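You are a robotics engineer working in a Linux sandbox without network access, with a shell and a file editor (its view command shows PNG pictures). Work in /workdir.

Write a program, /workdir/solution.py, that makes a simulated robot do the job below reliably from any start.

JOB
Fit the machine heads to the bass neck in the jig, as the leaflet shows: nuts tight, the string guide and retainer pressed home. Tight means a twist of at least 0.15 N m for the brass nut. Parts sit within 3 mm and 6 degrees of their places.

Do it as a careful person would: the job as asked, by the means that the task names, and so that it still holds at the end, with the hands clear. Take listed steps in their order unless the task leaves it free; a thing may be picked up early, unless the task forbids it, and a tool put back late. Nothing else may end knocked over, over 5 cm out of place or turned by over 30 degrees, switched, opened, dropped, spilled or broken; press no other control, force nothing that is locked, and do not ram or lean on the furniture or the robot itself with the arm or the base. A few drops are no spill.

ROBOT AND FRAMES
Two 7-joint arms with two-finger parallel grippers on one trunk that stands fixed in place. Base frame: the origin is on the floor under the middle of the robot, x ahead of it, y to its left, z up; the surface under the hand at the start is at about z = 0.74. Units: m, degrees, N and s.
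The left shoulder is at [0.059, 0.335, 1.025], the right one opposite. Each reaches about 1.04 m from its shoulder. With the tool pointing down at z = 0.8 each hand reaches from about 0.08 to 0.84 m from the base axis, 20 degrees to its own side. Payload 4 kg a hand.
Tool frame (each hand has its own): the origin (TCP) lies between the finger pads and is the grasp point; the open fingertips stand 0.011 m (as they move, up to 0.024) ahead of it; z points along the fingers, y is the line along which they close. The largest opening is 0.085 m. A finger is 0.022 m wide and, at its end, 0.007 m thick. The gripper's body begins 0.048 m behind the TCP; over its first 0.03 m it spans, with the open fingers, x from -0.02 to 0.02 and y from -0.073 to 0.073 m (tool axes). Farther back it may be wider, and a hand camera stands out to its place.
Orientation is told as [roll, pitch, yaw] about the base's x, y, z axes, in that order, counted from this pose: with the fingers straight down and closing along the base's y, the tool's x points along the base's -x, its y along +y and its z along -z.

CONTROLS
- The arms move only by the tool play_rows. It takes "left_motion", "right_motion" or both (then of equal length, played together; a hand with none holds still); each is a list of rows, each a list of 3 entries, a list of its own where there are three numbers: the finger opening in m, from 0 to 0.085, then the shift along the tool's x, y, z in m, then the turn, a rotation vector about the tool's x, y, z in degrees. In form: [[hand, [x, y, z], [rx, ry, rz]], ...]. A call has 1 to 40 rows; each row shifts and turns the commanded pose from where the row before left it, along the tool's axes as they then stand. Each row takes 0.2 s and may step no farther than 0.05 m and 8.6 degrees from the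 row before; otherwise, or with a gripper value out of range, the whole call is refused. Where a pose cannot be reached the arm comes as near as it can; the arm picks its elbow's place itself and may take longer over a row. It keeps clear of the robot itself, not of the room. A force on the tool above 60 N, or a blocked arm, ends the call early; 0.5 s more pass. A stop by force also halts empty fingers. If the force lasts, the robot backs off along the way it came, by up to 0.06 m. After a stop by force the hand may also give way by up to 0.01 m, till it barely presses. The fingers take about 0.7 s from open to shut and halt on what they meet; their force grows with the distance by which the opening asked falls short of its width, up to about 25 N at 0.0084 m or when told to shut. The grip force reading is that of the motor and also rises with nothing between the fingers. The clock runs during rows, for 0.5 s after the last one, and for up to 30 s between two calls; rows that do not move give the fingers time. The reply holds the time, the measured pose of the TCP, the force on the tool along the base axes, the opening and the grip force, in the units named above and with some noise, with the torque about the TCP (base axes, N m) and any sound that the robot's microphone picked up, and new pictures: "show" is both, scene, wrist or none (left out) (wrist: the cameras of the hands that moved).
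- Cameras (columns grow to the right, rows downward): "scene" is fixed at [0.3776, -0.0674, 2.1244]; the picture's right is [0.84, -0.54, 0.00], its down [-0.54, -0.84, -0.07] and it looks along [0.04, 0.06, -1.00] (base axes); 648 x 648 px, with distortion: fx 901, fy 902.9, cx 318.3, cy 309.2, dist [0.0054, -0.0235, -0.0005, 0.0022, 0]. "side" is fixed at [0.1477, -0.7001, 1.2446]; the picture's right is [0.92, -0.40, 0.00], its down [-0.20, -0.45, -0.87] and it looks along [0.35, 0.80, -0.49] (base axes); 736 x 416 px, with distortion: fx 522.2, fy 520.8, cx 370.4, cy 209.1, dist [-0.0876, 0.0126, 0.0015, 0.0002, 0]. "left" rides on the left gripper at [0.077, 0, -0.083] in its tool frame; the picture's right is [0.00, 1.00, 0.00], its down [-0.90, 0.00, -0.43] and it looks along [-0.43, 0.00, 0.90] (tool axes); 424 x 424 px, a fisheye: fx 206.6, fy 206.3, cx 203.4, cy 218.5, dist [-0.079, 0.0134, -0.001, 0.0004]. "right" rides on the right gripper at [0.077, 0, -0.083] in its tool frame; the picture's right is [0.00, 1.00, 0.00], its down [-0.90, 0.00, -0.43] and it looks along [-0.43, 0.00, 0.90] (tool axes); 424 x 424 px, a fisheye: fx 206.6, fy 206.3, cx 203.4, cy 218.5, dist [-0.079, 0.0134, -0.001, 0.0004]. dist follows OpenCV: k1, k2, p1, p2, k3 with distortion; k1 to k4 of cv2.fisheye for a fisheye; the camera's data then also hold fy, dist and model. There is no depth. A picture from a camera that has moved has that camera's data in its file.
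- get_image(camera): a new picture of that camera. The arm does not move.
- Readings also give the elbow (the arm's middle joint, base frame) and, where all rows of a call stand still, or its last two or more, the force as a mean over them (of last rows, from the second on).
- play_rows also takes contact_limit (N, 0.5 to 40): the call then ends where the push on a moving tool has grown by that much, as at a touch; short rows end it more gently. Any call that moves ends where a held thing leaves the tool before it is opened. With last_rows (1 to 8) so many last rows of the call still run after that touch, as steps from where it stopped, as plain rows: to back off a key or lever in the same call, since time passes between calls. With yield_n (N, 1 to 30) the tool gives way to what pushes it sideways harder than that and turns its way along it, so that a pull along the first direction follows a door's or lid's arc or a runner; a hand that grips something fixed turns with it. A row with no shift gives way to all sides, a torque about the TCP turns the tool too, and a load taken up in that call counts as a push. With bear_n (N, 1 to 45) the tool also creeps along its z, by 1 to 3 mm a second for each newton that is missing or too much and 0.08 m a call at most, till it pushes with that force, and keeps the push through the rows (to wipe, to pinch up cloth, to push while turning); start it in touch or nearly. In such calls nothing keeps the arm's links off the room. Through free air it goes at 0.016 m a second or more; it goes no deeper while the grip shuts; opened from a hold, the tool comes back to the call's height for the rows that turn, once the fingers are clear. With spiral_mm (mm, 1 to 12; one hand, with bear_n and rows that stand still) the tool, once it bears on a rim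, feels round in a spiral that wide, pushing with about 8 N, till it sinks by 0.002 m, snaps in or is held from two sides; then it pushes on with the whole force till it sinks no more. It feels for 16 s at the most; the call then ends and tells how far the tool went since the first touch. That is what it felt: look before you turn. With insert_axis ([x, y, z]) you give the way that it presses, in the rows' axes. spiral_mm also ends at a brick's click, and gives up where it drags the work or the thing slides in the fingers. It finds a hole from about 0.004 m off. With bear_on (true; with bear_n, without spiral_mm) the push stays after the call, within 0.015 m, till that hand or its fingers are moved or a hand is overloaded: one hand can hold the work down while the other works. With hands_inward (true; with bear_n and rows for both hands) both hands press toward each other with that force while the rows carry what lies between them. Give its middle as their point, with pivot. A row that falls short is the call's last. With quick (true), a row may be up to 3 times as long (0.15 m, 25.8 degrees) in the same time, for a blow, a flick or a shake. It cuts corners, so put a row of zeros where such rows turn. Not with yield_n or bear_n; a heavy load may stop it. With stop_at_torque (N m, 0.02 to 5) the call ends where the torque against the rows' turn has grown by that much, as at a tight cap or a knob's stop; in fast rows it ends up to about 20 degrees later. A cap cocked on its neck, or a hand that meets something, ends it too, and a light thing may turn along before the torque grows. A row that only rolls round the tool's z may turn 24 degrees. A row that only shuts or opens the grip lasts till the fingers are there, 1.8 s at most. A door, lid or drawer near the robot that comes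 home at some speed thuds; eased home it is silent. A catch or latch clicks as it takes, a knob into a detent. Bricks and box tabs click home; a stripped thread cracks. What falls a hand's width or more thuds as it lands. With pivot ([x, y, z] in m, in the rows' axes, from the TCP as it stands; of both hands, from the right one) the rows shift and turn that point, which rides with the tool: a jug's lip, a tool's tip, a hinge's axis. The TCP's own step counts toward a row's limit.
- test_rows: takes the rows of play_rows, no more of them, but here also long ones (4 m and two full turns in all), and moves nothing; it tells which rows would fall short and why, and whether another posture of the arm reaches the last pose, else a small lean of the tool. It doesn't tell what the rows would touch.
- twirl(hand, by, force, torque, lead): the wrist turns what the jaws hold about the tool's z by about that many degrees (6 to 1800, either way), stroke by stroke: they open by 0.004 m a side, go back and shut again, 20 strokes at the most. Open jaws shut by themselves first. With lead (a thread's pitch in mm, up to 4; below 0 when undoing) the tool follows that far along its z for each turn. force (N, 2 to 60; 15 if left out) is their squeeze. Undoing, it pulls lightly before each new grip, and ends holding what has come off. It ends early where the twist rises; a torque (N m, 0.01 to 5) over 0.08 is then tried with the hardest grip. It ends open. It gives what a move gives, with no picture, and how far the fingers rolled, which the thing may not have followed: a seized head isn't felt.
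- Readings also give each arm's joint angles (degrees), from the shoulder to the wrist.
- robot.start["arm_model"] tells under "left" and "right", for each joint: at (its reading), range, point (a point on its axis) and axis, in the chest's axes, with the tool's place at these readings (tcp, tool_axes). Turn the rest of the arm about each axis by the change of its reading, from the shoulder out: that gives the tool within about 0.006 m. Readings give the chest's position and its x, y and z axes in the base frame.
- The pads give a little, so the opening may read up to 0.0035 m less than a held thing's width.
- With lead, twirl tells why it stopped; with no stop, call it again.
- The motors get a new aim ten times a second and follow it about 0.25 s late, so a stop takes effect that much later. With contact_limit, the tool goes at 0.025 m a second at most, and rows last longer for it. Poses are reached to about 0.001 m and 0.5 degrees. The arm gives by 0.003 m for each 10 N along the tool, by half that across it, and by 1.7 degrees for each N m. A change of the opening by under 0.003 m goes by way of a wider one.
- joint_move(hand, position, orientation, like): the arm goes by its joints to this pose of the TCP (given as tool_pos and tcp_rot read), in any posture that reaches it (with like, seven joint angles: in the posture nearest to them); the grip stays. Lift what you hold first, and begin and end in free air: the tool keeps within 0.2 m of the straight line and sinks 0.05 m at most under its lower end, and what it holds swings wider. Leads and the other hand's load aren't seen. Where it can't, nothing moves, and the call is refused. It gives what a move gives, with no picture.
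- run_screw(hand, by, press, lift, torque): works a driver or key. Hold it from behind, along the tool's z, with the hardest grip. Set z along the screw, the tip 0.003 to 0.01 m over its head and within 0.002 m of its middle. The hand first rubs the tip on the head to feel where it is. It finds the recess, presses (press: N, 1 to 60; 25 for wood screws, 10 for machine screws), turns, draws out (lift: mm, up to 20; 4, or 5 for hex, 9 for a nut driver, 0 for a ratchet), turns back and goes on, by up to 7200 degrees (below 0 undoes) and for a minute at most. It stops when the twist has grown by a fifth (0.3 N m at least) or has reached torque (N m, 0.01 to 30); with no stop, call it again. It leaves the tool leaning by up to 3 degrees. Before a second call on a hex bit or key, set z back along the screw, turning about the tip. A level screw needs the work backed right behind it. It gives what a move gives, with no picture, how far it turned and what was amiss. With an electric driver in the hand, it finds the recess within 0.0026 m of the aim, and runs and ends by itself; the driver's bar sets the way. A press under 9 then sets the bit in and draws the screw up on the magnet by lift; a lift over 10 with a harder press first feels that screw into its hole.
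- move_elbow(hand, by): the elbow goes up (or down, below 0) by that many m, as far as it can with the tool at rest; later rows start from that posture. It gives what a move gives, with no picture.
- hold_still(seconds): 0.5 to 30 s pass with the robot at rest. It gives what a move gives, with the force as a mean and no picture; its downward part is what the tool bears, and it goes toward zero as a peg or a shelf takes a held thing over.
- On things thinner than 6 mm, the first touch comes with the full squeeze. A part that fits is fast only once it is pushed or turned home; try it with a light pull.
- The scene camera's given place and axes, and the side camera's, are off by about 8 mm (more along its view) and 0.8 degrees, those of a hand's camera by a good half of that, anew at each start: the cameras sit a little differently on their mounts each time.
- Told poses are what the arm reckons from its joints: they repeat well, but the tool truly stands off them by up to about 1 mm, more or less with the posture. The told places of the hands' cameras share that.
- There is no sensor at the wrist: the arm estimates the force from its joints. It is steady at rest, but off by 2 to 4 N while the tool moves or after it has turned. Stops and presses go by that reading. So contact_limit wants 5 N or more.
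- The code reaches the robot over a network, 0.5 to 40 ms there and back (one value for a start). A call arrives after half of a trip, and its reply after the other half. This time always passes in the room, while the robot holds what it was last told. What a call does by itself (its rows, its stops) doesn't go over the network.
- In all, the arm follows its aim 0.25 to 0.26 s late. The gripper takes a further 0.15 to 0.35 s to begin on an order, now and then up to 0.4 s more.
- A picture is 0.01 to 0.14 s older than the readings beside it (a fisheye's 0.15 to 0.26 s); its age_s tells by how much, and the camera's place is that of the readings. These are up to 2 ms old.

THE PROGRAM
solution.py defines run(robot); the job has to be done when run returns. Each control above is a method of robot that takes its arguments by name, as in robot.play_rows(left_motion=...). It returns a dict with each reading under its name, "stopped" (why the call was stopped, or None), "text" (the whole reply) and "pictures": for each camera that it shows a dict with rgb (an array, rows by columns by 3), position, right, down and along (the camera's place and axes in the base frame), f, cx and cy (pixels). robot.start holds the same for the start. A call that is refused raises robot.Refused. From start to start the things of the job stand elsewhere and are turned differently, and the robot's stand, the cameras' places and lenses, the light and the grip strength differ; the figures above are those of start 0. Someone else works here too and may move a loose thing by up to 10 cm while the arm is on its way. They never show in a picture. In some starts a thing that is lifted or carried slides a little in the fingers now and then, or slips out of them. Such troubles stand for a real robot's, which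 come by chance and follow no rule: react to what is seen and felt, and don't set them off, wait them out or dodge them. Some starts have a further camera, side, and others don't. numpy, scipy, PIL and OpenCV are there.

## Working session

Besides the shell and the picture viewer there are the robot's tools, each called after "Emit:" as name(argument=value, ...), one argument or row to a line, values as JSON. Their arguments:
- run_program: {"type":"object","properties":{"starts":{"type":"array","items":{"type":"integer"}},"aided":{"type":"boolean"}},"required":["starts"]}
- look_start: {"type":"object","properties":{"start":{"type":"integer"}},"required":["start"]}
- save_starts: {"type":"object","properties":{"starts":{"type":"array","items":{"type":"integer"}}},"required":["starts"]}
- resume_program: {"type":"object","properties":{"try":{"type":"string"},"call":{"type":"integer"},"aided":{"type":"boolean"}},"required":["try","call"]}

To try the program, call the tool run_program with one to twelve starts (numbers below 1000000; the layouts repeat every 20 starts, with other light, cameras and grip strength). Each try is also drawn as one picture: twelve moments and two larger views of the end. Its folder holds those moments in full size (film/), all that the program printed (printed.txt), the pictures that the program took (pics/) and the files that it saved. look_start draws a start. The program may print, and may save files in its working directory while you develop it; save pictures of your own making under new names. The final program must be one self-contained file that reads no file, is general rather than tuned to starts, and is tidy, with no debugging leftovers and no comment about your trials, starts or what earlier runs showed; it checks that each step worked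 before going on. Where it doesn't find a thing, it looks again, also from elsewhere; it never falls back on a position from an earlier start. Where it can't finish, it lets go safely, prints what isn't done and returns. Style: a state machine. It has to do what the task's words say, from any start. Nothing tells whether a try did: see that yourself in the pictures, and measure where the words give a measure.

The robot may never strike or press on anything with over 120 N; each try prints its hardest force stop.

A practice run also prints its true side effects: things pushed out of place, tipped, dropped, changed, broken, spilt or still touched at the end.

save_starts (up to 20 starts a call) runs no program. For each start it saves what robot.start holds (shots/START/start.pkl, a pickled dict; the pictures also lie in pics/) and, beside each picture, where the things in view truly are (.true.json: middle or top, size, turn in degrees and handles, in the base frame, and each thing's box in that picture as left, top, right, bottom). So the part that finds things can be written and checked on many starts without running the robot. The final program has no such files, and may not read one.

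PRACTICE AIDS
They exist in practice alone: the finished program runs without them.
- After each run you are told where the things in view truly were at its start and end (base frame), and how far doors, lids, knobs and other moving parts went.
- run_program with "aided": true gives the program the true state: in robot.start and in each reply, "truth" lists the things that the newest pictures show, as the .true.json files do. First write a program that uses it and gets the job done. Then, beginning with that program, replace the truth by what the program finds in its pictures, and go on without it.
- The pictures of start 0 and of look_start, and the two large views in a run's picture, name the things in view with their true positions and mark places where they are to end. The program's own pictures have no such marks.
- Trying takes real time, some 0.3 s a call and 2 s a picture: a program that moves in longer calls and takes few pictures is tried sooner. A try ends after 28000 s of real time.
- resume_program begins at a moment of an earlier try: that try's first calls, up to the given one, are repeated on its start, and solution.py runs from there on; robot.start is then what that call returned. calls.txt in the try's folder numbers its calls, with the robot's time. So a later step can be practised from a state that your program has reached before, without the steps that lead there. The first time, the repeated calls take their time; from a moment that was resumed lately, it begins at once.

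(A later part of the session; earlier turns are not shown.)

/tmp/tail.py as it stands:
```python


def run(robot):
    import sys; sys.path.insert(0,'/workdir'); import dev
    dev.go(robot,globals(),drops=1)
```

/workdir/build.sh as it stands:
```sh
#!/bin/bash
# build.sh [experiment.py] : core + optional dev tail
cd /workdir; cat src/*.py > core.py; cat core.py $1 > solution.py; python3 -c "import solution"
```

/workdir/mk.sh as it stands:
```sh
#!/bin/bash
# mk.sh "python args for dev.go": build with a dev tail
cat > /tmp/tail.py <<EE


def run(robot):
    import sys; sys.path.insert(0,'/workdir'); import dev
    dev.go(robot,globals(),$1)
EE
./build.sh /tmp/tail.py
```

```bash
cd /workdir && cat src/40_bench.py; cat dev.py
```

```text
# ---------------------------------------------------------------- what lies where

PLAN_GRAIN = 3.0
PLAN = level_grid((540, -30, 0), 600, PLAN_GRAIN)[:, 70:-70]
LEAST_SCORE = 0.14
GOOD_MATCH = 0.65
SIGHT_RANGE = 330.0
NECK_FLOORS = (22, 0, 28, 50)


class Bench:
    """The things found so far, and a plan of where the bench top shows. `foreign` keeps, for each kind,
    a plan of what looks like its material but is none of its parts."""

    def __init__(self):
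        self.things = []
        self.bare = np.zeros(PLAN.shape[:2], bool)
        self.top = np.ones(PLAN.shape[:2], np.uint8)
        self.clutter = np.zeros(PLAN.shape[:2], np.uint8)
        self.foreign = {}

    def all(self, kind):
        return [thing for thing in self.things if thing.kind is kind]

    def one(self, kind):
        return next(iter(self.all(kind)), None)

    def near(self, point, radius, without=None):
        return [thing for thing in self.things if thing is not without and thing.distance([point])[0] < radius]

    def behind_neck(self, eye, point):
        """Whether the neck stands between an eye and a place beside it."""
        around = level_grid(point, 6, 6).reshape(-1, 3)
        return any(neck.distance(around).min() > 0 and neck.hides(eye, around).any() for neck in self.all(NECK))

    def nearest_views(self, views, point, count):
        seeing = [view for view in views
                  if np.linalg.norm(view.eye - point) < SIGHT_RANGE and view.sees(level_grid(point, 12, 12)).all()]
        clear = [view for view in seeing if not self.behind_neck(view.eye, point)]
        return sorted(clear or seeing, key=lambda view: np.linalg.norm((view.eye - point) * (1.5, 1.5, 1)))[:count]

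    @staticmethod
    def tops(spots, things):
        return np.max([thing.tops(spots) for thing in things] + [np.zeros(len(spots))], 0)

    def floors(self, centre, radius, without=None):
        """The heights at which a part can rest near a place."""
        spots = level_grid(centre, radius, radius / 8)[..., :2].reshape(-1, 2)
        large = [thing for thing in self.near(centre, radius + 60, without) if not thing.kind.small]
        tops = np.sort(self.tops(spots, large))
        levels = np.split(tops, np.flatnonzero(np.diff(tops) > 0.7) + 1)
        return sorted({0.0, *(float(np.median(level)) for level in levels if len(level) > 4 and level[0] < 60)})

    def chart(self, views):
        """Note where the bench top shows, and how high unknown things on it are taken to be."""
        self.bare |= cv2.blur(plan_view(views, "bench", PLAN), (2, 2)) > 0.55
        patches = cv2.morphologyEx(np.uint8(self.bare), cv2.MORPH_OPEN, np.ones((7, 7)))
        labels = cv2.connectedComponents(cv2.dilate(patches, np.ones((5, 5))) | np.uint8(self.bare))[1] * patches
        main = np.argwhere(labels == np.bincount(labels.ravel(), minlength=2)[1:].argmax() + 1)
        if len(main):
            self.top = paint(np.zeros_like(patches), cv2.boxPoints(cv2.minAreaRect(np.float32(main[:, ::-1]))), 1)
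        known = cv2.dilate(self._covered(self.things), np.ones((13, 13)))
        unknown = cv2.erode(self.top, np.ones((7, 7))) & ~self.bare & (1 - known)
        self.clutter = np.maximum(15 * cv2.morphologyEx(unknown, cv2.MORPH_OPEN, np.ones((2, 2))),
                                  70 * cv2.morphologyEx(unknown, cv2.MORPH_OPEN, np.ones((20, 20))))

    def note_foreign(self, kind, views):
        """To be called when all parts of a kind are accounted for."""
        parts = cv2.dilate(self._covered(thing for thing in self.things if thing.kind.wobble), np.ones((5, 5)))
        alike = plan_view(views, kind.material, PLAN + (0, 0, 5))
        self.foreign[kind] = cv2.dilate(alike * (1 - parts), np.ones((3, 3)))

    def free_room(self, things):
        """A plan of how far around each spot the bench is free of clutter and of some things."""
        free = self.top & (self.clutter == 0) & (1 - self._covered(things))
        return PLAN_GRAIN * cv2.distanceTransform(np.uint8(free), cv2.DIST_L2, 5)

    def free_spot(self, part, reserved, shoulder):
        """A spot on the bare bench with room around it, near the part and within easy reach from a shoulder."""
        others = [thing for thing in self.things if thing is not part]
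        room = self.free_room(others + reserved) - part.kind.shape.radius
        way, outlying, reach = (np.linalg.norm(PLAN[..., :2] - point[:2], axis=2)
                                for point in (part.middle, (500, 0), shoulder))
        merit = (np.minimum(room, 45 + tilt_of(part.place) / 4) - 0.03 * way - 0.15 * np.maximum(outlying - 200, 0)
                 - np.maximum(reach - 700, 0))
        return PLAN.reshape(-1, 3)[merit.argmax(), :2]

    def way_into_the_open(self, part):
        """Level shifts, step by step, that slide a part to the nearest place with room around it."""
        others = self.near(part.middle, 300, part)
        room, points = self.free_room(others), apply(raised(part.place, 1), part.kind.shape.points[::3])
        queue, visited = [(0.0, [(0, 0, 0)])], set()
        while queue and len(visited) < 3000:
            cost, way = heappop(queue)
            if way[-1] in visited:
                continue
            visited.add(way[-1])
            gaps = self.read(room, points + way[-1])
            if len(way) > 6 and gaps.min() > 20:
                return way
            if len(way) == 1 or all(other.distance(points + way[-1]).min() > -0.5 for other in others):
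                for step in product((-4, 0, 4), (-4, 0, 4), (0,)):
                    effort = np.linalg.norm(step) * (1 + 25 / (gaps.mean() + 1))
                    heappush(queue, (cost + effort, way + [tuple(np.add(way[-1], step))]))
        return []

    def _covered(self, things):
        covered = np.zeros_like(self.top)
        for thing in things:
            for solid in thing.kind.shape.solids:
                paint(covered, self._cells(apply(thing.place, solid.rims)), 1)
        return covered

    @staticmethod
    def _cells(points):
        return (np.asarray(points)[..., :2] - PLAN[0, 0, :2]) / PLAN_GRAIN

    def read(self, plan, points):
        return sample(plan, self._cells(points), cv2.INTER_NEAREST)

    def find_large(self, kind, views):
        """Search the whole bench for a large thing; the neck may lie at several heights."""
        sightings = []
        for floor in NECK_FLOORS if kind is NECK else (0,):
            if all(sighting.match < GOOD_MATCH for sighting in sightings):
                sightings.append(self._find_resting_at(kind, views, floor))
        return max(sightings, key=lambda sighting: sighting.score)

    def _find_resting_at(self, kind, views, floor):
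        centre = np.array([500.0, -50.0, floor + kind.marker.middle[2]])
        grid = level_grid(centre, 330 + kind.marker.radius, kind.grain)
        plan = plan_view(views, kind.material, grid)
        for other in self.all(JIG) + self.all(NECK) if floor < PLATE_TOP + GEARBOX_HEIGHT else ():
            plan *= other.tops(grid[..., :2].reshape(-1, 2)).reshape(plan.shape) == 0
        guesses = []
        for attitude in kind.attitudes[0]:
            place = frame(attitude, centre - attitude @ kind.marker.middle)
            weights = stencil(kind, place, centre + (0, 0, 1e4), centre[2], kind.marker.radius + 4 * kind.grain)
            _, contrast, _, (column, row) = cv2.minMaxLoc(cv2.filter2D(plan, -1, weights))
            guesses.append((contrast, row, column))
        centre = grid[max(guesses)[1:]]
        views = sorted(views, key=lambda view: np.linalg.norm(view.eye - centre))[:4]
        guesses = match_silhouettes(kind, views, centre, 15, [floor])
        half_turn = pose(*2 * kind.marker.middle[:2], yaw=180)
        place = best_fit(kind, views, guesses + [guess @ half_turn for guess in guesses], [floor]).place
        return best_fit(kind, views, [place @ pose(shift * kind.grain) for shift in (0, -3, 3)], [floor])

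    def locate(self, kind, views, centre, radius, known=None):
        """The best sighting of a part within a radius of the centre, where it may be known already."""
        views = self.nearest_views(views, centre, 4)
        if not views:
            return Sighting(pose(*centre))
        floors, others = self.floors(centre, 20, known), self.near(centre, 60, known)
        guesses = match_silhouettes(kind, views, centre, radius, floors) + ([known.place] if known else [])
        sighting = best_fit(kind, views, guesses, floors, others)
        if kind is HEAD and sighting.contrast > 0.33 and sighting.score < 0.3:
            sighting = best_fit(kind, views, turned_about_posts([sighting.place] + guesses), floors, others)
        if len(views) == 1:
            sighting.belief *= 0.8
        if kind is GUIDE:
            sighting.place = notches_shown(sighting.place, views)
        if kind in self.foreign:
            foreign = self.read(self.foreign[kind], apply(sighting.place, kind.marker.points)).mean()
            sighting.belief *= np.interp(foreign, (0.15, 0.5), (1, 0.55))
        return sighting

    def find_small(self, kind, views, wanted):
        """Search the pictures for parts of a kind that are not known yet; gives the best sightings first."""
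        grid = PLAN + (0, 0, 10)
        grid[..., 2] = np.maximum(10, self.tops(PLAN[..., :2].reshape(-1, 2), self.all(NECK)).reshape(PLAN.shape[:2]))
        plan = plan_view(views, kind.material, grid)
        size = kind.marker.radius / PLAN_GRAIN
        blobs = cv2.GaussianBlur(plan, (0, 0), 0.4 * size) - cv2.GaussianBlur(plan, (0, 0), 1.2 * size)
        blobs *= (blobs == ndimage.maximum_filter(blobs, int(size) + 2)) & (self.top > 0) & (self.clutter < 50)
        found, faintest = [], 0.03
        for cell in np.argsort(-blobs, axis=None)[:60]:
            centre = grid.reshape(-1, 3)[cell]
            if blobs.flat[cell] < faintest:
                break
            if not self._accounted_for(centre, kind, found):
                sighting = self.locate(kind, views, centre, 0.65 * kind.marker.radius + 3)
                if sighting.score > LEAST_SCORE and not self._is_double(sighting, kind, found):
                    found.append(sighting)
            if sum(sighting.score > 2 * LEAST_SCORE for sighting in found) >= wanted:
                faintest = max(faintest, 0.85 * blobs.flat[cell])
        return sorted(found, key=lambda sighting: -sighting.score)[:wanted]

    def _look_alikes(self, kind, found):
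        alike = {"steel", "white"} if kind.material in ("steel", "white") else {kind.material}
        return ([thing for thing in self.things if thing.kind.material in alike and thing.kind.small]
                + [Thing(kind, sighting.place) for sighting in found])

    def _accounted_for(self, point, kind, found):
        """Whether a blob belongs to the leaflet or to a part that is known already."""
        around = level_grid(point, 15, 15)[..., :2].reshape(-1, 2)
        on_leaflet = self.tops(around, self.all(LEAFLET)).any()
        return on_leaflet or self.tops([point[:2]], self._look_alikes(kind, found)).any()

    def _is_double(self, sighting, kind, found):
        """Whether a sighting takes up the room of a part that is known already."""
        points = apply(sighting.place, kind.shape.points)
        return any(np.mean(part.distance(points) < 2.5) > 0.3 for part in self._look_alikes(kind, found))


"""Development harness: records every call and picture of a run, and replays them."""
import cv2, pickle, time, os, sys, traceback, numpy as np
np.set_printoptions(precision=2,suppress=True,linewidth=220)
class Rec:
    def __init__(s,robot):
        s.r=robot; s.start=robot.start; s.Refused=robot.Refused; s.last=dict(robot.start); s.f=open('shots.pkl','wb'); s.l=open('log.txt','w',buffering=1); s.n=0; s.np=0
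        s.g=open('replies.pkl','wb'); s.truth=robot.start.get('truth'); s.t0=time.time(); s.arms={}
        s.id=int(os.getcwd().split('start')[-1].split('_')[0])
    def log(s,*a): print(*a,file=s.l)
    def where(s):
        return '/'.join([f.name for f in traceback.extract_stack() if f.filename.endswith(('solution.py','core.py')) and f.name not in('run','call','_play','<lambda>','<module>','<listcomp>','<genexpr>','look_from','look_at','look','travel')][-3:])
    def __getattr__(s,name):
        fn=getattr(s.r,name)
        def call(**k):
            try: r=fn(**k)
            except s.Refused as e: s.log('REFUSED',name,e); raise
            s.n+=1; s.last.update(r)
            pickle.dump((name,{a:b for a,b in r.items() if a!='pictures'}),s.g); s.g.flush()
            if r.get('truth'): s.truth=r['truth']
            w=s.where()
            for c,p in r.get('pictures',{}).items():
                p=dict(p); p['cam']=c; p['tag']=w; p['truth']=r.get('truth'); p['call']=s.n
                p['read']={a:b for a,b in s.last.items() if a.startswith(('left_','right_','clock'))}
                if c in s.arms: p['mount']=s.arms[c].mount.copy()
                p['rgb']=cv2.imencode('.png',p['rgb'],[cv2.IMWRITE_PNG_COMPRESSION,1])[1]; pickle.dump(p,s.f); s.f.flush(); s.log(f'  #{s.n} PIC {s.np} {c} {w}'); s.np+=1
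            if name!='get_image':
                hs=[k['hand']] if 'hand' in k else [h for h in('left','right') if h+'_motion' in k] or [s.job.arm.name]
                ex=[l for l in r['text'].split('\n') if not l.startswith(('left_','right_','chest','clock')) and 'joints allow' not in l]
                ex=['TOUCH' if 'changed by as much as was asked' in l else 'LEFT THE TOOL' if 'held thing left' in l else l for l in ex]
                o={a:(len(b) if a.endswith('_motion') else b) for a,b in k.items() if a!='hand'}
                for h in hs:
                    g=lambda n:np.array(s.last[f'{h}_{n}']); t=lambda a:str(a.tolist()).replace(' ','')
                    s.log(f"  #{s.n} {s.last['clock']:.0f}s {h[0]} {w} {name if name!='play_rows' else ''}{list(o.values())} p{t((g('tool_pos')*1000-[0,0,740]).round(1))} r{t(g('tcp_rot'))} w{g('grip_width')*1000:.1f}/{g('gripper_force'):.0f} F{t(g('contact_force').round().astype(int))} M{g('moment')[2]} q{t(g('joint angles').round().astype(int))} e{g('elbow')[2]*1000-740:.0f}",*ex)
            return r
        return call
    def things(s,name): return [t for t in s.truth if name in t['name']]
class Replay:
    class Refused(Exception): pass
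    def __init__(s,d,skip=0):
        s.g=open(d+'/replies.pkl','rb'); s.f=open(d+'/shots.pkl','rb'); s.start=pickle.load(open(d+'/start.pkl','rb'))
        for i in range(skip): r=s.next(None); r.pop('pictures'); s.start.update(r)
    def next(s,name):
        n,r=pickle.load(s.g); assert name in(None,n),(n,name); r['pictures']={}
        if n=='get_image': p=pickle.load(s.f); p['rgb']=cv2.imdecode(p['rgb'],1); r['pictures'][p['cam']]=p
        return r
    def __getattr__(s,name): return lambda **k:s.next(name)
def dump(job,R,state):
    T=job.bench.things; ix=lambda t:T.index(t) if t in T else None
    return dict(foreign={k.name:cv2.imencode('.png',np.uint8(a*31+.5))[1] for k,a in job.bench.foreign.items()} if state in('locate','search','survey') else {},state=state,call=R.n,pic=R.np,things=[(t.kind.name,t.place) for t in T],plans=[cv2.imencode('.png',np.uint8(a))[1] for a in(job.bench.bare,job.bench.top,job.bench.clutter)],
      seats=[(ix(x.part),x.fastened,x.done,x.tries) for x in job.seats],seat=job.seats.index(job.seat) if job.seat else 0,part=ix(job.part),surveys=[k.name for k in job.surveys],clearing=job.clearing,
      arms=[(a.name,a.mount,a.calibrated,a.aim,a.asked_opening) for a in job.arms])
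def restore(job,S,G):
    K={k.name:k for k in G.values() if isinstance(k,G['Kind'])}; T=job.bench.things=[G['Thing'](K[n],p) for n,p in S['things']]; th=lambda i:None if i is None else T[i]
    b,job.bench.top,job.bench.clutter=[cv2.imdecode(a,0) for a in S['plans']]; job.bench.bare=b>0
    job.bench.foreign={K[n]:np.float32(cv2.imdecode(a,0)/31) for n,a in S.get('foreign',{}).items()}
    for x,(p,x.fastened,x.done,x.tries) in zip(job.seats,S['seats']): x.part=th(p)
    job.seat=job.seats[S['seat']]; job.part=th(S['part']); job.surveys=[K[n] for n in S['surveys']]; job.clearing=S['clearing']
    job.arms.sort(key=lambda a:a.name!=S['arms'][0][0])
    for a,(n,a.mount,a.calibrated,a.aim,a.asked_opening) in zip(job.arms,S['arms']): pass
def states(d):
    f=open(d+'/states.pkl','rb'); out=[]
    while True:
        try: out.append(pickle.load(f))
        except EOFError: return out
def watch(G,R):
    six=lambda P:'['+','.join('%.1f'%x for x in (*P[:3,3],G['yaw_of'](P),G['tilt_of'](P)))+']'
    def after(owner,name,tell):
        fn=owner[name] if isinstance(owner,dict) else getattr(owner,name)
        def w(*a,**k):
            r=fn(*a,**k); t=tell(r,*a,**k)
            if t: R.log(' >',name,t)
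            return r
        owner.__setitem__(name,w) if isinstance(owner,dict) else setattr(owner,name,w)
    def err(kind,P):
        T=[t for t in R.truth or() if t['name'].endswith(kind.name)]
        if not T: return ''
        c=G['apply'](P,(22,0,29.7) if kind is G['HEAD'] else (0,0,10) if kind is G['RETAINER'] else kind.shape.middle)+[0,0,740]
        t=min(T,key=lambda t:np.linalg.norm(c-np.array(t['centre'])*1000)); return ' err%s t%d'%((c-np.array(t['centre'])*1000).round(1).tolist(),t['tilt'])
    sg=lambda k,f:'%s %s %.2f=%.2f*%.2f%s'%(k.name,six(f.place),f.score,f.contrast,f.match,err(k,f.place))
    after(G,'refine',lambda r,k,p,*a:sys._getframe(2).f_code.co_name=='refit' and sg(k,r)+' d%s'%G['change_between'](p,r.place).round(1).tolist())
    after(G,'fit_mount',lambda r,v,p,m:'%s %s %.2f'%(six(r[0]),G['change_between'](m,r[1]),r[2]))
    after(G['Bench'],'locate',lambda r,b,k,*a:sys._getframe(2).f_code.co_name!='find_small' and sg(k,r))
    after(G['Bench'],'find_large',lambda r,b,k,*a:sg(k,r))
    after(G['Bench'],'find_small',lambda r,b,k,*a:k.name+' | '.join(sg(k,f)[len(k.name):] for f in r))
    after(G['Planner'],'best_move',lambda r,s,p,*a:'%s cost %.1f/%.1f w%.0f/%.0f %s -> %s'%(r.pick.arm.name,r.pick.cost,r.cost,r.pick.grip.width,r.pick.opening,six(p.place@r.pick.grasp),six(r.target@r.pick.grasp)) if r else 'NONE')
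    after(G['Assembly'],'sight_in_seat',lambda r,j,*a:sg(j.seat.kind,r)+' off%s'%G['change_between'](j.place_of(j.seat),r.place).round(1).tolist())
    after(G['Assembly'],'final_turn',lambda r,*a:'TWIST %.3f'%r)
    sf=open('states.pkl','wb')
    for st in G['State']:
        n=st.name.lower()
        if n=='end': continue
        def w(job,fn=getattr(G['Assembly'],n),n=n):
            pickle.dump(dump(job,R,n),sf); sf.flush()
            if n!='choose': R.log('==',n,job.seat and '%s%d'%(job.seat.kind.name.split()[-1],job.seats.index(job.seat)),job.part and job.part.kind.name.split()[-1],'#%d pic%d %.0fs cpu%.0f'%(R.n,R.np,R.last['clock'],time.process_time()))
            try: return fn(job)
            except Exception as e: R.log('!!',n,repr(e)); raise
        setattr(G['Assembly'],n,w)
    G['print']=lambda *a:R.log('SAY',*a)
def setup(robot,G,resume=None):
    R=Rec(robot)
    if resume: R.start={**pickle.load(open(resume[0]+'/start.pkl','rb')),**{k:v for k,v in robot.start.items() if k!='pictures'}}
    pickle.dump(dict(R.start),open('start.pkl','wb'))
    watch(G,R); job=R.job=G['Assembly'](R); R.arms={a.name:a for a in job.arms}; job.first=None
    if resume:
        S=[S for S in states(resume[0]) if S['call']==resume[1]][0]; restore(job,S,G); job.first=S['state']
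    return job,R
def go(robot,G,resume=None,drops=None,until=None):
    """drops: {seat number: share of the carry at which the fingers open}"""
    job,R=setup(robot,G,resume)
    if isinstance(drops,int):
        g=np.random.default_rng(R.id+drops); drops={int(n):float(g.uniform(0.05,1)) for n in [g.integers(4),g.integers(5,9),g.integers(9,13),g.integers(13,15)]+[4]*int(g.random()<0.6)}; R.log('SAY drops',drops)
    drops=dict(drops or{}); carry=job.carry
    def dropping(goal):
        n=job.seats.index(job.seat)
        if n in drops and job.part.kind is job.seat.kind:
            a=job.arm; load=G['apply'](G['inverse'](job.grasp),job.part.kind.shape.points); r=job.planner.route(a,goal,[load]); p=a.path(r[0],r[-2],10)
            sh,*tl=np.ravel(drops.pop(n)); a.move(r[0],p[int(sh*(len(p)-1))]@G['pose'](0,0,0,0,*tl)); w=a.asked_opening; R.log('SAY TEST DROP'); a.grip(w+25); a.grip(w); job.confirm_hold()
        carry(goal)
    job.carry=dropping
    if until is not None: job.seats[until].tries=99
    if job.first not in(None,'choose'):
        job.choose=lambda:(job.__dict__.pop('choose'),G['State'][job.first.upper()])[1]
    try: job.run()
    except Exception: R.log(traceback.format_exc()); print(traceback.format_exc()[-600:])
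    print('done',sum(s.done for s in job.seats),'of 15; setbacks',sum(l.startswith('!!') for l in open('log.txt')))
```

```bash
cd /workdir && cat lg.sh br.sh cl.sh; ./mk.sh "resume=('/workdir/runs/047_start217',284),until=5" && ./br.sh 47_217 | tail -30
```

```text
#!/bin/bash
# lg.sh RUN_START from to : state-level lines
d=$(printf "runs/%03d_start%s" ${1%_*} ${1#*_})
grep -v '^  #' $d/log.txt | grep -v '^== plan' | sed 's/machine head/head/g; s/string //g; s/, /,/g; s/ > refine/ ~/; s/ > best_move/ mv/; s/ > sight_in_seat/ seat/; s/ > locate/ loc/; s/-0\.0/0/g; s/\.0\([],]\)/\1/g; s/ cpu[0-9]*//' | sed -n "${2:-1},${3:-\$}p" | cut -c1-${4:-210}
#!/bin/bash
# brief log
./lg.sh $1 1 '$' ${2:-120} | grep "^ mv\|^!!\|DROP\|find_small\|^== survey\|^== fini\|^ seat\|^SAY \(loc\|check\|Not\)" | sed 's/Setback//; s/ > find_small/ fs/; s/ -> .*//; s/^\( seat [a-z]*\) [^ ]* \([^=]*\)=.*off/\1 \2 /' | uniq
#!/bin/bash
# cl.sh RUN_START from to : call lines
d=$(printf "runs/%03d_start%s" ${1%_*} ${1#*_})
awk -v a=$2 -v b=$3 '/^  #/{n=substr($1,2)+0} n>=a&&n<=b&&/^  #/' $d/log.txt | sed 's/^  //; s/-0\.0\([],]\)/0\1/g; s/\.0\([],]\)/\1/g' | if [ -z "$4" ]; then sed 's/ M[-0-9.]* q\[[^]]*\] e[0-9]*//'; else cat; fi | cut -c1-220
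!! locate ('the left hand fell short of its goal (out of reach)')
SAY locate: the left hand fell short of its goal (out of reach)
!! locate ('the left hand fell short of its goal (out of reach)')
SAY locate: the left hand fell short of its goal (out of reach)
!! locate ('the left hand fell short of its goal (out of reach)')
SAY locate: the left hand fell short of its goal (out of reach)
!! locate ('the left hand fell short of its goal (out of reach)')
SAY locate: the left hand fell short of its goal (out of reach)
 mv left cost 1.1/1.3 w21/34 [589.8,-68.8,37.4,-178.1,0]
!! pick ('the left hand fell short of its goal (out of reach)')
!! locate ('the left hand fell short of its goal (out of reach)')
SAY locate: the left hand fell short of its goal (out of reach)
!! locate ('the left hand fell short of its goal (out of reach)')
SAY locate: the left hand fell short of its goal (out of reach)
!! locate ('the left hand fell short of its goal (out of reach)')
SAY locate: the left hand fell short of its goal (out of reach)
!! locate ('the left hand fell short of its goal (out of reach)')
SAY locate: the left hand fell short of its goal (out of reach)
!! locate ('the left hand fell short of its goal (out of reach)')
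SAY locate: the left hand fell short of its goal (out of reach)
!! locate ('the left hand fell short of its goal (out of reach)')
SAY locate: the left hand fell short of its goal (out of reach)
!! locate ('the left hand fell short of its goal (out of reach)')
SAY locate: the left hand fell short of its goal (out of reach)
!! locate ('the left hand fell short of its goal (out of reach)')
SAY locate: the left hand fell short of its goal (out of reach)
!! locate ('the left hand fell short of its goal (out of reach)')
SAY locate: the left hand fell short of its goal (out of reach)
== finish neck4 nut #364 pic98 776s
SAY Not done: neck,washer,washer,washer,washer,nut,nut,nut,nut,guide,retainer.
```

Emit:
resume_program(
  try="047_start217",
  call=284,
  aided=true,
)

```text
start 217: the program ran to its end; ended at 686 s after 71 calls; force stops 0; side effects: none; picture: runs/049_start217/film.png
truly, at the start (base frame, m): machine head middle [0.764, 0.324, 0.77], turned 37.0 degrees; machine head middle [0.561, 0.349, 0.77], turned -10.0 degrees; machine head middle [0.68, 0.175, 0.77], turned 62.0 degrees; machine head middle [0.432, 0.277, 0.77], turned 171.0 degrees; bass neck middle [0.421, -0.064, 0.774], turned -90.0 degrees; washer middle [0.701, -0.049, 0.758], turned -91.0 degrees; washer middle [0.7, -0.103, 0.758], turned -91.0 degrees; washer middle [0.699, -0.157, 0.758], turned -91.0 degrees; washer middle [0.699, -0.211, 0.758], turned -91.0 degrees; brass nut middle [0.612, 0.006, 0.751], turned 75.0 degrees; brass nut middle [0.705, -0.306, 0.754], turned 102.0 degrees; brass nut middle [0.59, -0.069, 0.756], turned 32.0 degrees; brass nut middle [0.505, -0.308, 0.744], turned 71.0 degrees; white string guide middle [0.496, 0.352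, 0.745], turned -22.0 degrees; black string retainer middle [0.526, -0.101, 0.75], turned -178.0 degrees; cork neck cradle middle [0.421, -0.063, 0.751], turned -90.0 degrees
truly, at the end (base frame, m): machine head middle [0.539, 0.165, 0.782], turned -90.0 degrees; machine head middle [0.539, 0.101, 0.782], turned -90.0 degrees; machine head middle [0.631, 0.101, 0.782], turned 90.0 degrees; machine head middle [0.631, 0.165, 0.782], turned 90.0 degrees; bass neck middle [0.585, -0.046, 0.78], turned -90.0 degrees; washer middle [0.701, -0.049, 0.758], turned -91.0 degrees; washer middle [0.7, -0.103, 0.758], turned -91.0 degrees; washer middle [0.699, -0.157, 0.758], turned -91.0 degrees; washer middle [0.699, -0.211, 0.758], turned -91.0 degrees; brass nut middle [0.474, 0.25, 0.744], turned 119.0 degrees; brass nut middle [0.705, -0.306, 0.754], turned 102.0 degrees; brass nut middle [0.509, -0.04, 0.744], turned 0.0 degrees; brass nut middle [0.505, -0.308, 0.744], turned 71.0 degrees; white string guide middle [0.496, 0.352, 0.745], turned -22.0 degrees; black string retainer middle [0.526, -0.101, 0.75], turned -178.0 degrees; red patch plug middle [0.56, 0.504, 0.747], turned -90.0 degrees
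done 5 of 15; setbacks 0
```

```bash
cd /workdir && ./cl.sh 49_217 0 14 1; ./mk.sh "resume=('/workdir/runs/047_start219',1270)"
```

```text
#1 548s l locate/park/move [17] p[500.3,540.3,329.6] r[0,-0.1,60.2] w84.8/0 F[3,-1,2] M0.1 q[8,32,62,72,152,-91,-11] e637
#2 566s l locate/park joint_move[[0.5, 0.54, 1.07], [0, 0, 59.99999999999999], [0, 25, -35, 80, 15, 78, 120]] p[500.1,540.1,330.3] r[-0.2,0,60.1] w84.8/0 F[3,1,1] M0.03 q[-28,24,-4,71,1,85,144] e668
#3 571s l locate/move [21] p[578.8,16.8,105.5] r[0,-0.4,149.8] w84.8/0 F[6,1,3] M0.05 q[35,51,8,65,-7,65,4] e551
#4 PIC 0 left locate
#5 573s l locate/move [8] p[507.9,-104.2,105.7] r[-0.2,-0.1,149.8] w84.8/0 F[7,2,2] M-0.04 q[48,53,8,61,-7,67,-10] e538
#6 PIC 1 left locate
#7 576s l pick/move [8] p[588.5,-69.6,72.9] r[0,-0.1,-178] w34.0/0 F[6,2,3] M-0.09 q[43,61,16,50,-15,71,-32] e487
#8 PIC 2 left pick
#9 578s l pick/come_down/feel_to [7, 9] p[589.1,-69.4,47.9] r[0,-0.2,-178] w34.0/0 F[0,-1,0] M0.12 q[43,63,16,51,-15,68,-31] e475
#10 579s l come_down/home_in/move [2] p[589.1,-69.4,48.8] r[0,-0.1,-178] w34.0/0 F[0,-1,0] M0.01 q[43,63,16,51,-15,68,-31] e476
#11 581s l pick/come_down/feel_to [8, 6] p[588.3,-70.1,36.4] r[0,-0.1,-178] w34.0/0 F[0,0,1] M0.09 q[43,64,16,51,-15,67,-31] e471
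#12 583s l pick/grip [2] p[588.4,-70,36.4] r[0,-0.1,-178] w20.9/19 F[0,0,1] M0.1 q[43,64,16,51,-15,67,-31] e471
#13 585s l pick/move [8] p[588.8,-69.7,54.6] r[0,-0.1,-178] w20.9/19 F[0,0,0] M-0.09 q[43,62,16,50,-15,69,-32] e479
#14 589s l set_down/carry/move [18] p[506.3,-38.6,32.8] r[0,0,149.9] w20.9/19 F[0,-1,1] M0.2 q[43,53,7,77,-8,51,-4] e540
```

Emit:
resume_program(
  try="047_start219",
  call=1270,
  aided=true,
)

```text
start 219: the program ran to its end; ended at 2447 s after 149 calls; force stops 0; side effects: none; picture: runs/050_start219/film.png
truly, at the start (base frame, m): machine head middle [0.347, 0.329, 0.77], turned 125.0 degrees; machine head middle [0.308, 0.211, 0.77], turned 154.0 degrees; machine head middle [0.518, 0.262, 0.77], turned -89.0 degrees; machine head middle [0.425, 0.242, 0.77], turned -146.0 degrees; bass neck middle [0.293, -0.15, 0.774], turned -103.0 degrees; washer middle [0.556, -0.02, 0.758], turned -90.0 degrees; washer middle [0.556, -0.074, 0.758], turned -90.0 degrees; washer middle [0.556, -0.128, 0.758], turned -90.0 degrees; washer middle [0.556, -0.182, 0.758], turned -90.0 degrees; brass nut middle [0.485, -0.261, 0.75], turned 98.0 degrees; brass nut middle [0.624, -0.323, 0.744], turned 64.0 degrees; brass nut middle [0.426, 0.04, 0.756], turned 16.0 degrees; brass nut middle [0.469, -0.13, 0.744], turned -57.0 degrees; white string guide middle [0.522, 0.037, 0.745], turned 138.0 degrees; black string retainer middle [0.471, -0.051, 0.75], turned -47.0 degrees; green parts board middle [0.535, -0.14, 0.748], turned -90.0 degrees
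truly, at the end (base frame, m): machine head middle [0.389, 0.166, 0.782], turned -90.0 degrees; machine head middle [0.389, 0.102, 0.782], turned -91.0 degrees; machine head middle [0.481, 0.164, 0.782], turned 90.0 degrees; machine head middle [0.481, 0.1, 0.782], turned 89.0 degrees; bass neck middle [0.432, -0.045, 0.78], turned -91.0 degrees; washer middle [0.459, 0.101, 0.784], turned -103.0 degrees; washer middle [0.459, 0.164, 0.784], turned -75.0 degrees; washer middle [0.411, 0.101, 0.784], turned -75.0 degrees; washer middle [0.412, 0.165, 0.784], turned 13.0 degrees; brass nut middle [0.459, 0.165, 0.788], turned 173.0 degrees; brass nut middle [0.411, 0.165, 0.788], turned 90.0 degrees; brass nut middle [0.411, 0.101, 0.788], turned 84.0 degrees; brass nut middle [0.459, 0.101, 0.788], turned -104.0 degrees; white string guide middle [0.434, 0.035, 0.792], turned -91.0 degrees; black string retainer middle [0.434, 0.063, 0.785], turned -47.0 degrees; black power plug middle [0.412, 0.544, 0.746], turned -90.0 degrees
done 15 of 15; setbacks 0
```

```bash
cd /workdir && ./mk.sh "resume=('/workdir/runs/047_start209',772),until=9"; ./lg.sh 47_209 | grep -n "#772" 
```

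```text
304:== recover washer7 washer #772 pic241 1372s
```

Emit:
resume_program(
  try="047_start209",
  call=772,
  aided=true,
)

```text
start 209: the program ran to its end; ended at 2425 s after 426 calls; force stops 0; side effects: none; picture: runs/051_start209/film.png
truly, at the start (base frame, m): machine head middle [0.34, 0.171, 0.77], turned -96.0 degrees; machine head middle [0.438, 0.141, 0.77], turned 173.0 degrees; machine head middle [0.504, 0.207, 0.77], turned 11.0 degrees; machine head middle [0.617, 0.216, 0.77], turned -115.0 degrees; bass neck middle [0.317, -0.224, 0.774], turned -92.0 degrees; washer middle [0.606, -0.17, 0.758], turned -90.0 degrees; washer middle [0.606, -0.224, 0.758], turned -90.0 degrees; washer middle [0.606, -0.278, 0.758], turned -90.0 degrees; washer middle [0.606, -0.332, 0.758], turned -90.0 degrees; brass nut middle [0.564, -0.101, 0.744], turned -109.0 degrees; brass nut middle [0.649, -0.463, 0.744], turned 143.0 degrees; brass nut middle [0.416, -0.418, 0.744], turned 91.0 degrees; brass nut middle [0.413, -0.222, 0.744], turned 8.0 degrees; white string guide middle [0.394, 0.019, 0.745], turned -165.0 degrees; black string retainer middle [0.461, -0.409, 0.75], turned 121.0 degrees; cork neck cradle middle [0.317, -0.223, 0.751], turned -92.0 degrees
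truly, at the end (base frame, m): machine head middle [0.439, 0.015, 0.782], turned -89.0 degrees; machine head middle [0.531, -0.049, 0.782], turned 90.0 degrees; machine head middle [0.531, 0.015, 0.782], turned 90.0 degrees; machine head middle [0.439, -0.049, 0.782], turned -90.0 degrees; bass neck middle [0.485, -0.196, 0.78], turned -90.0 degrees; washer middle [0.509, -0.049, 0.784], turned -63.0 degrees; washer middle [0.509, 0.015, 0.784], turned -63.0 degrees; washer middle [0.517, -0.164, 0.741], turned 129.0 degrees; washer middle [0.606, -0.332, 0.758], turned -90.0 degrees; brass nut middle [0.564, -0.101, 0.744], turned -109.0 degrees; brass nut middle [0.649, -0.463, 0.744], turned 143.0 degrees; brass nut middle [0.416, -0.418, 0.744], turned 91.0 degrees; brass nut middle [0.413, -0.222, 0.744], turned 8.0 degrees; white string guide middle [0.371, 0.091, 0.745], turned -180.0 degrees; black string retainer middle [0.428, -0.166, 0.747], turned -49.0 degrees; black power plug middle [0.462, 0.518, 0.746], turned -90.0 degrees
done 7 of 15; setbacks 9
```

```bash
cd /workdir; ./lg.sh 51_209 1 70 170
```

```text
 mv NONE
 mv NONE
== drag washer7 washer #0 pic0 1372s
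== search washer7 washer #14 pic0 1416s
 > find_small washer [519.8,-167.7,0,0.7,0] 0.52=0.57*0.91 err[0.8,-0.7,0] t0
== locate washer7 washer #22 pic4 1428s
 loc washer [519.9,-168,0,2.5,0] 0.64=0.70*0.92 err[0.9,-1,0] t0
 loc washer [519.8,-168,0,1.6,0] 0.56=0.66*0.85 err[0.8,-1,0] t0
 mv NONE
 mv NONE
== drag washer7 washer #30 pic8 1438s
== search washer7 washer #41 pic8 1476s
 > find_small washer [520,-166.9,0,1.2,0] 0.42=0.49*0.85 err[1,-0.9,0] t0
== locate washer7 washer #49 pic12 1486s
 loc washer [519.9,-167.1,0,2,0] 0.43=0.51*0.84 err[0.9,-1.1,0] t0
 loc washer [519.7,-166.9,0,1.5,0] 0.35=0.48*0.73 err[0.7,-0.9,0] t0
 mv NONE
 mv NONE
== drag washer7 washer #57 pic16 1501s
== search washer7 washer #71 pic16 1540s
 > find_small washer [519.9,-166.4,0,-72.4,0] 0.46=0.56*0.82 err[0.9,-0.4,0] t0
== locate washer7 washer #79 pic20 1552s
 loc washer [520,-166.8,0,14,0] 0.65=0.70*0.93 err[1,-0.8,0] t0
 loc washer [520,-166.8,0,13.8,0] 0.52=0.60*0.87 err[1,-0.8,0] t0
 mv NONE
 mv NONE
== drag washer7 washer #87 pic24 1562s
== search washer7 washer #96 pic24 1598s
 > find_small washer [520,-166.4,0,15.1,0] 0.39=0.47*0.83 err[1,-0.4,0] t0
== locate washer7 washer #104 pic28 1607s
 loc washer [520,-166.6,0,145.1,0] 0.41=0.51*0.80 err[1,-0.6,0] t0
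 loc washer [519.8,-166.4,0,55.2,0] 0.34=0.47*0.73 err[0.8,-0.4,0] t0
 mv NONE
 mv NONE
== drag washer7 washer #112 pic32 1622s
== search washer7 washer #120 pic32 1658s
 > find_small washer [519.8,-166.2,0,12.4,0] 0.42=0.54*0.78 err[0.8,-1.2,0] t0
== locate washer7 washer #128 pic36 1669s
 loc washer [519.8,-166.2,0,0.9,0] 0.65=0.70*0.92 err[0.8,-1.2,0] t0
 loc washer [519.9,-166.2,0,1.3,0] 0.57=0.65*0.88 err[0.9,-1.2,0] t0
 mv NONE
 mv NONE
== drag washer7 washer #136 pic40 1679s
== search washer7 washer #144 pic40 1714s
 > find_small washer [519.4,-166,0,-1.2,0] 0.36=0.48*0.76 err[0.4,-1,0] t0
== locate washer7 washer #152 pic44 1724s
 loc washer [519.9,-166.1,0,-0.3,0] 0.42=0.52*0.82 err[0.9,-1.1,0] t0
 loc washer [519.7,-166.1,0,-13.8,0] 0.44=0.55*0.80 err[0.7,-1.1,0] t0
 mv NONE
 mv NONE
== drag washer7 washer #160 pic48 1735s
== search washer7 washer #169 pic48 1778s
 > find_small washer [519.1,-165.2,0,16.1,0] 0.47=0.54*0.88 err[1.1,-0.2,0] t0
== locate washer7 washer #177 pic52 1790s
 loc washer [519.1,-165.3,0,0.6,0] 0.60=0.69*0.86 err[1.1,-0.3,0] t0
 loc washer [519.3,-165.5,0,0.2,0] 0.55=0.64*0.86 err[1.3,-0.5,0] t0
 mv NONE
 mv NONE
== drag washer7 washer #185 pic56 1800s
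== search washer7 washer #195 pic56 1840s
 > find_small washer [519.1,-165.2,0,1.2,0] 0.35=0.46*0.75 err[1.1,-1.2,0] t0
== locate washer7 washer #203 pic60 1850s
 loc washer [519,-165.3,0,0.4,0] 0.38=0.47*0.81 err[1,-1.3,0] t0
 loc washer [518.9,-165.2,0,-16.1,0] 0.40=0.51*0.77 err[0.9,-1.2,0] t0
 mv NONE
 mv NONE
== drag washer7 washer #211 pic64 1860s
== search washer7 washer #218 pic64 1900s
 > find_small washer [518.3,-164.5,0,-0.1,0] 0.43=0.51*0.86 err[0.3,-0.5,0] t0
== locate washer7 washer #226 pic68 1911s
```

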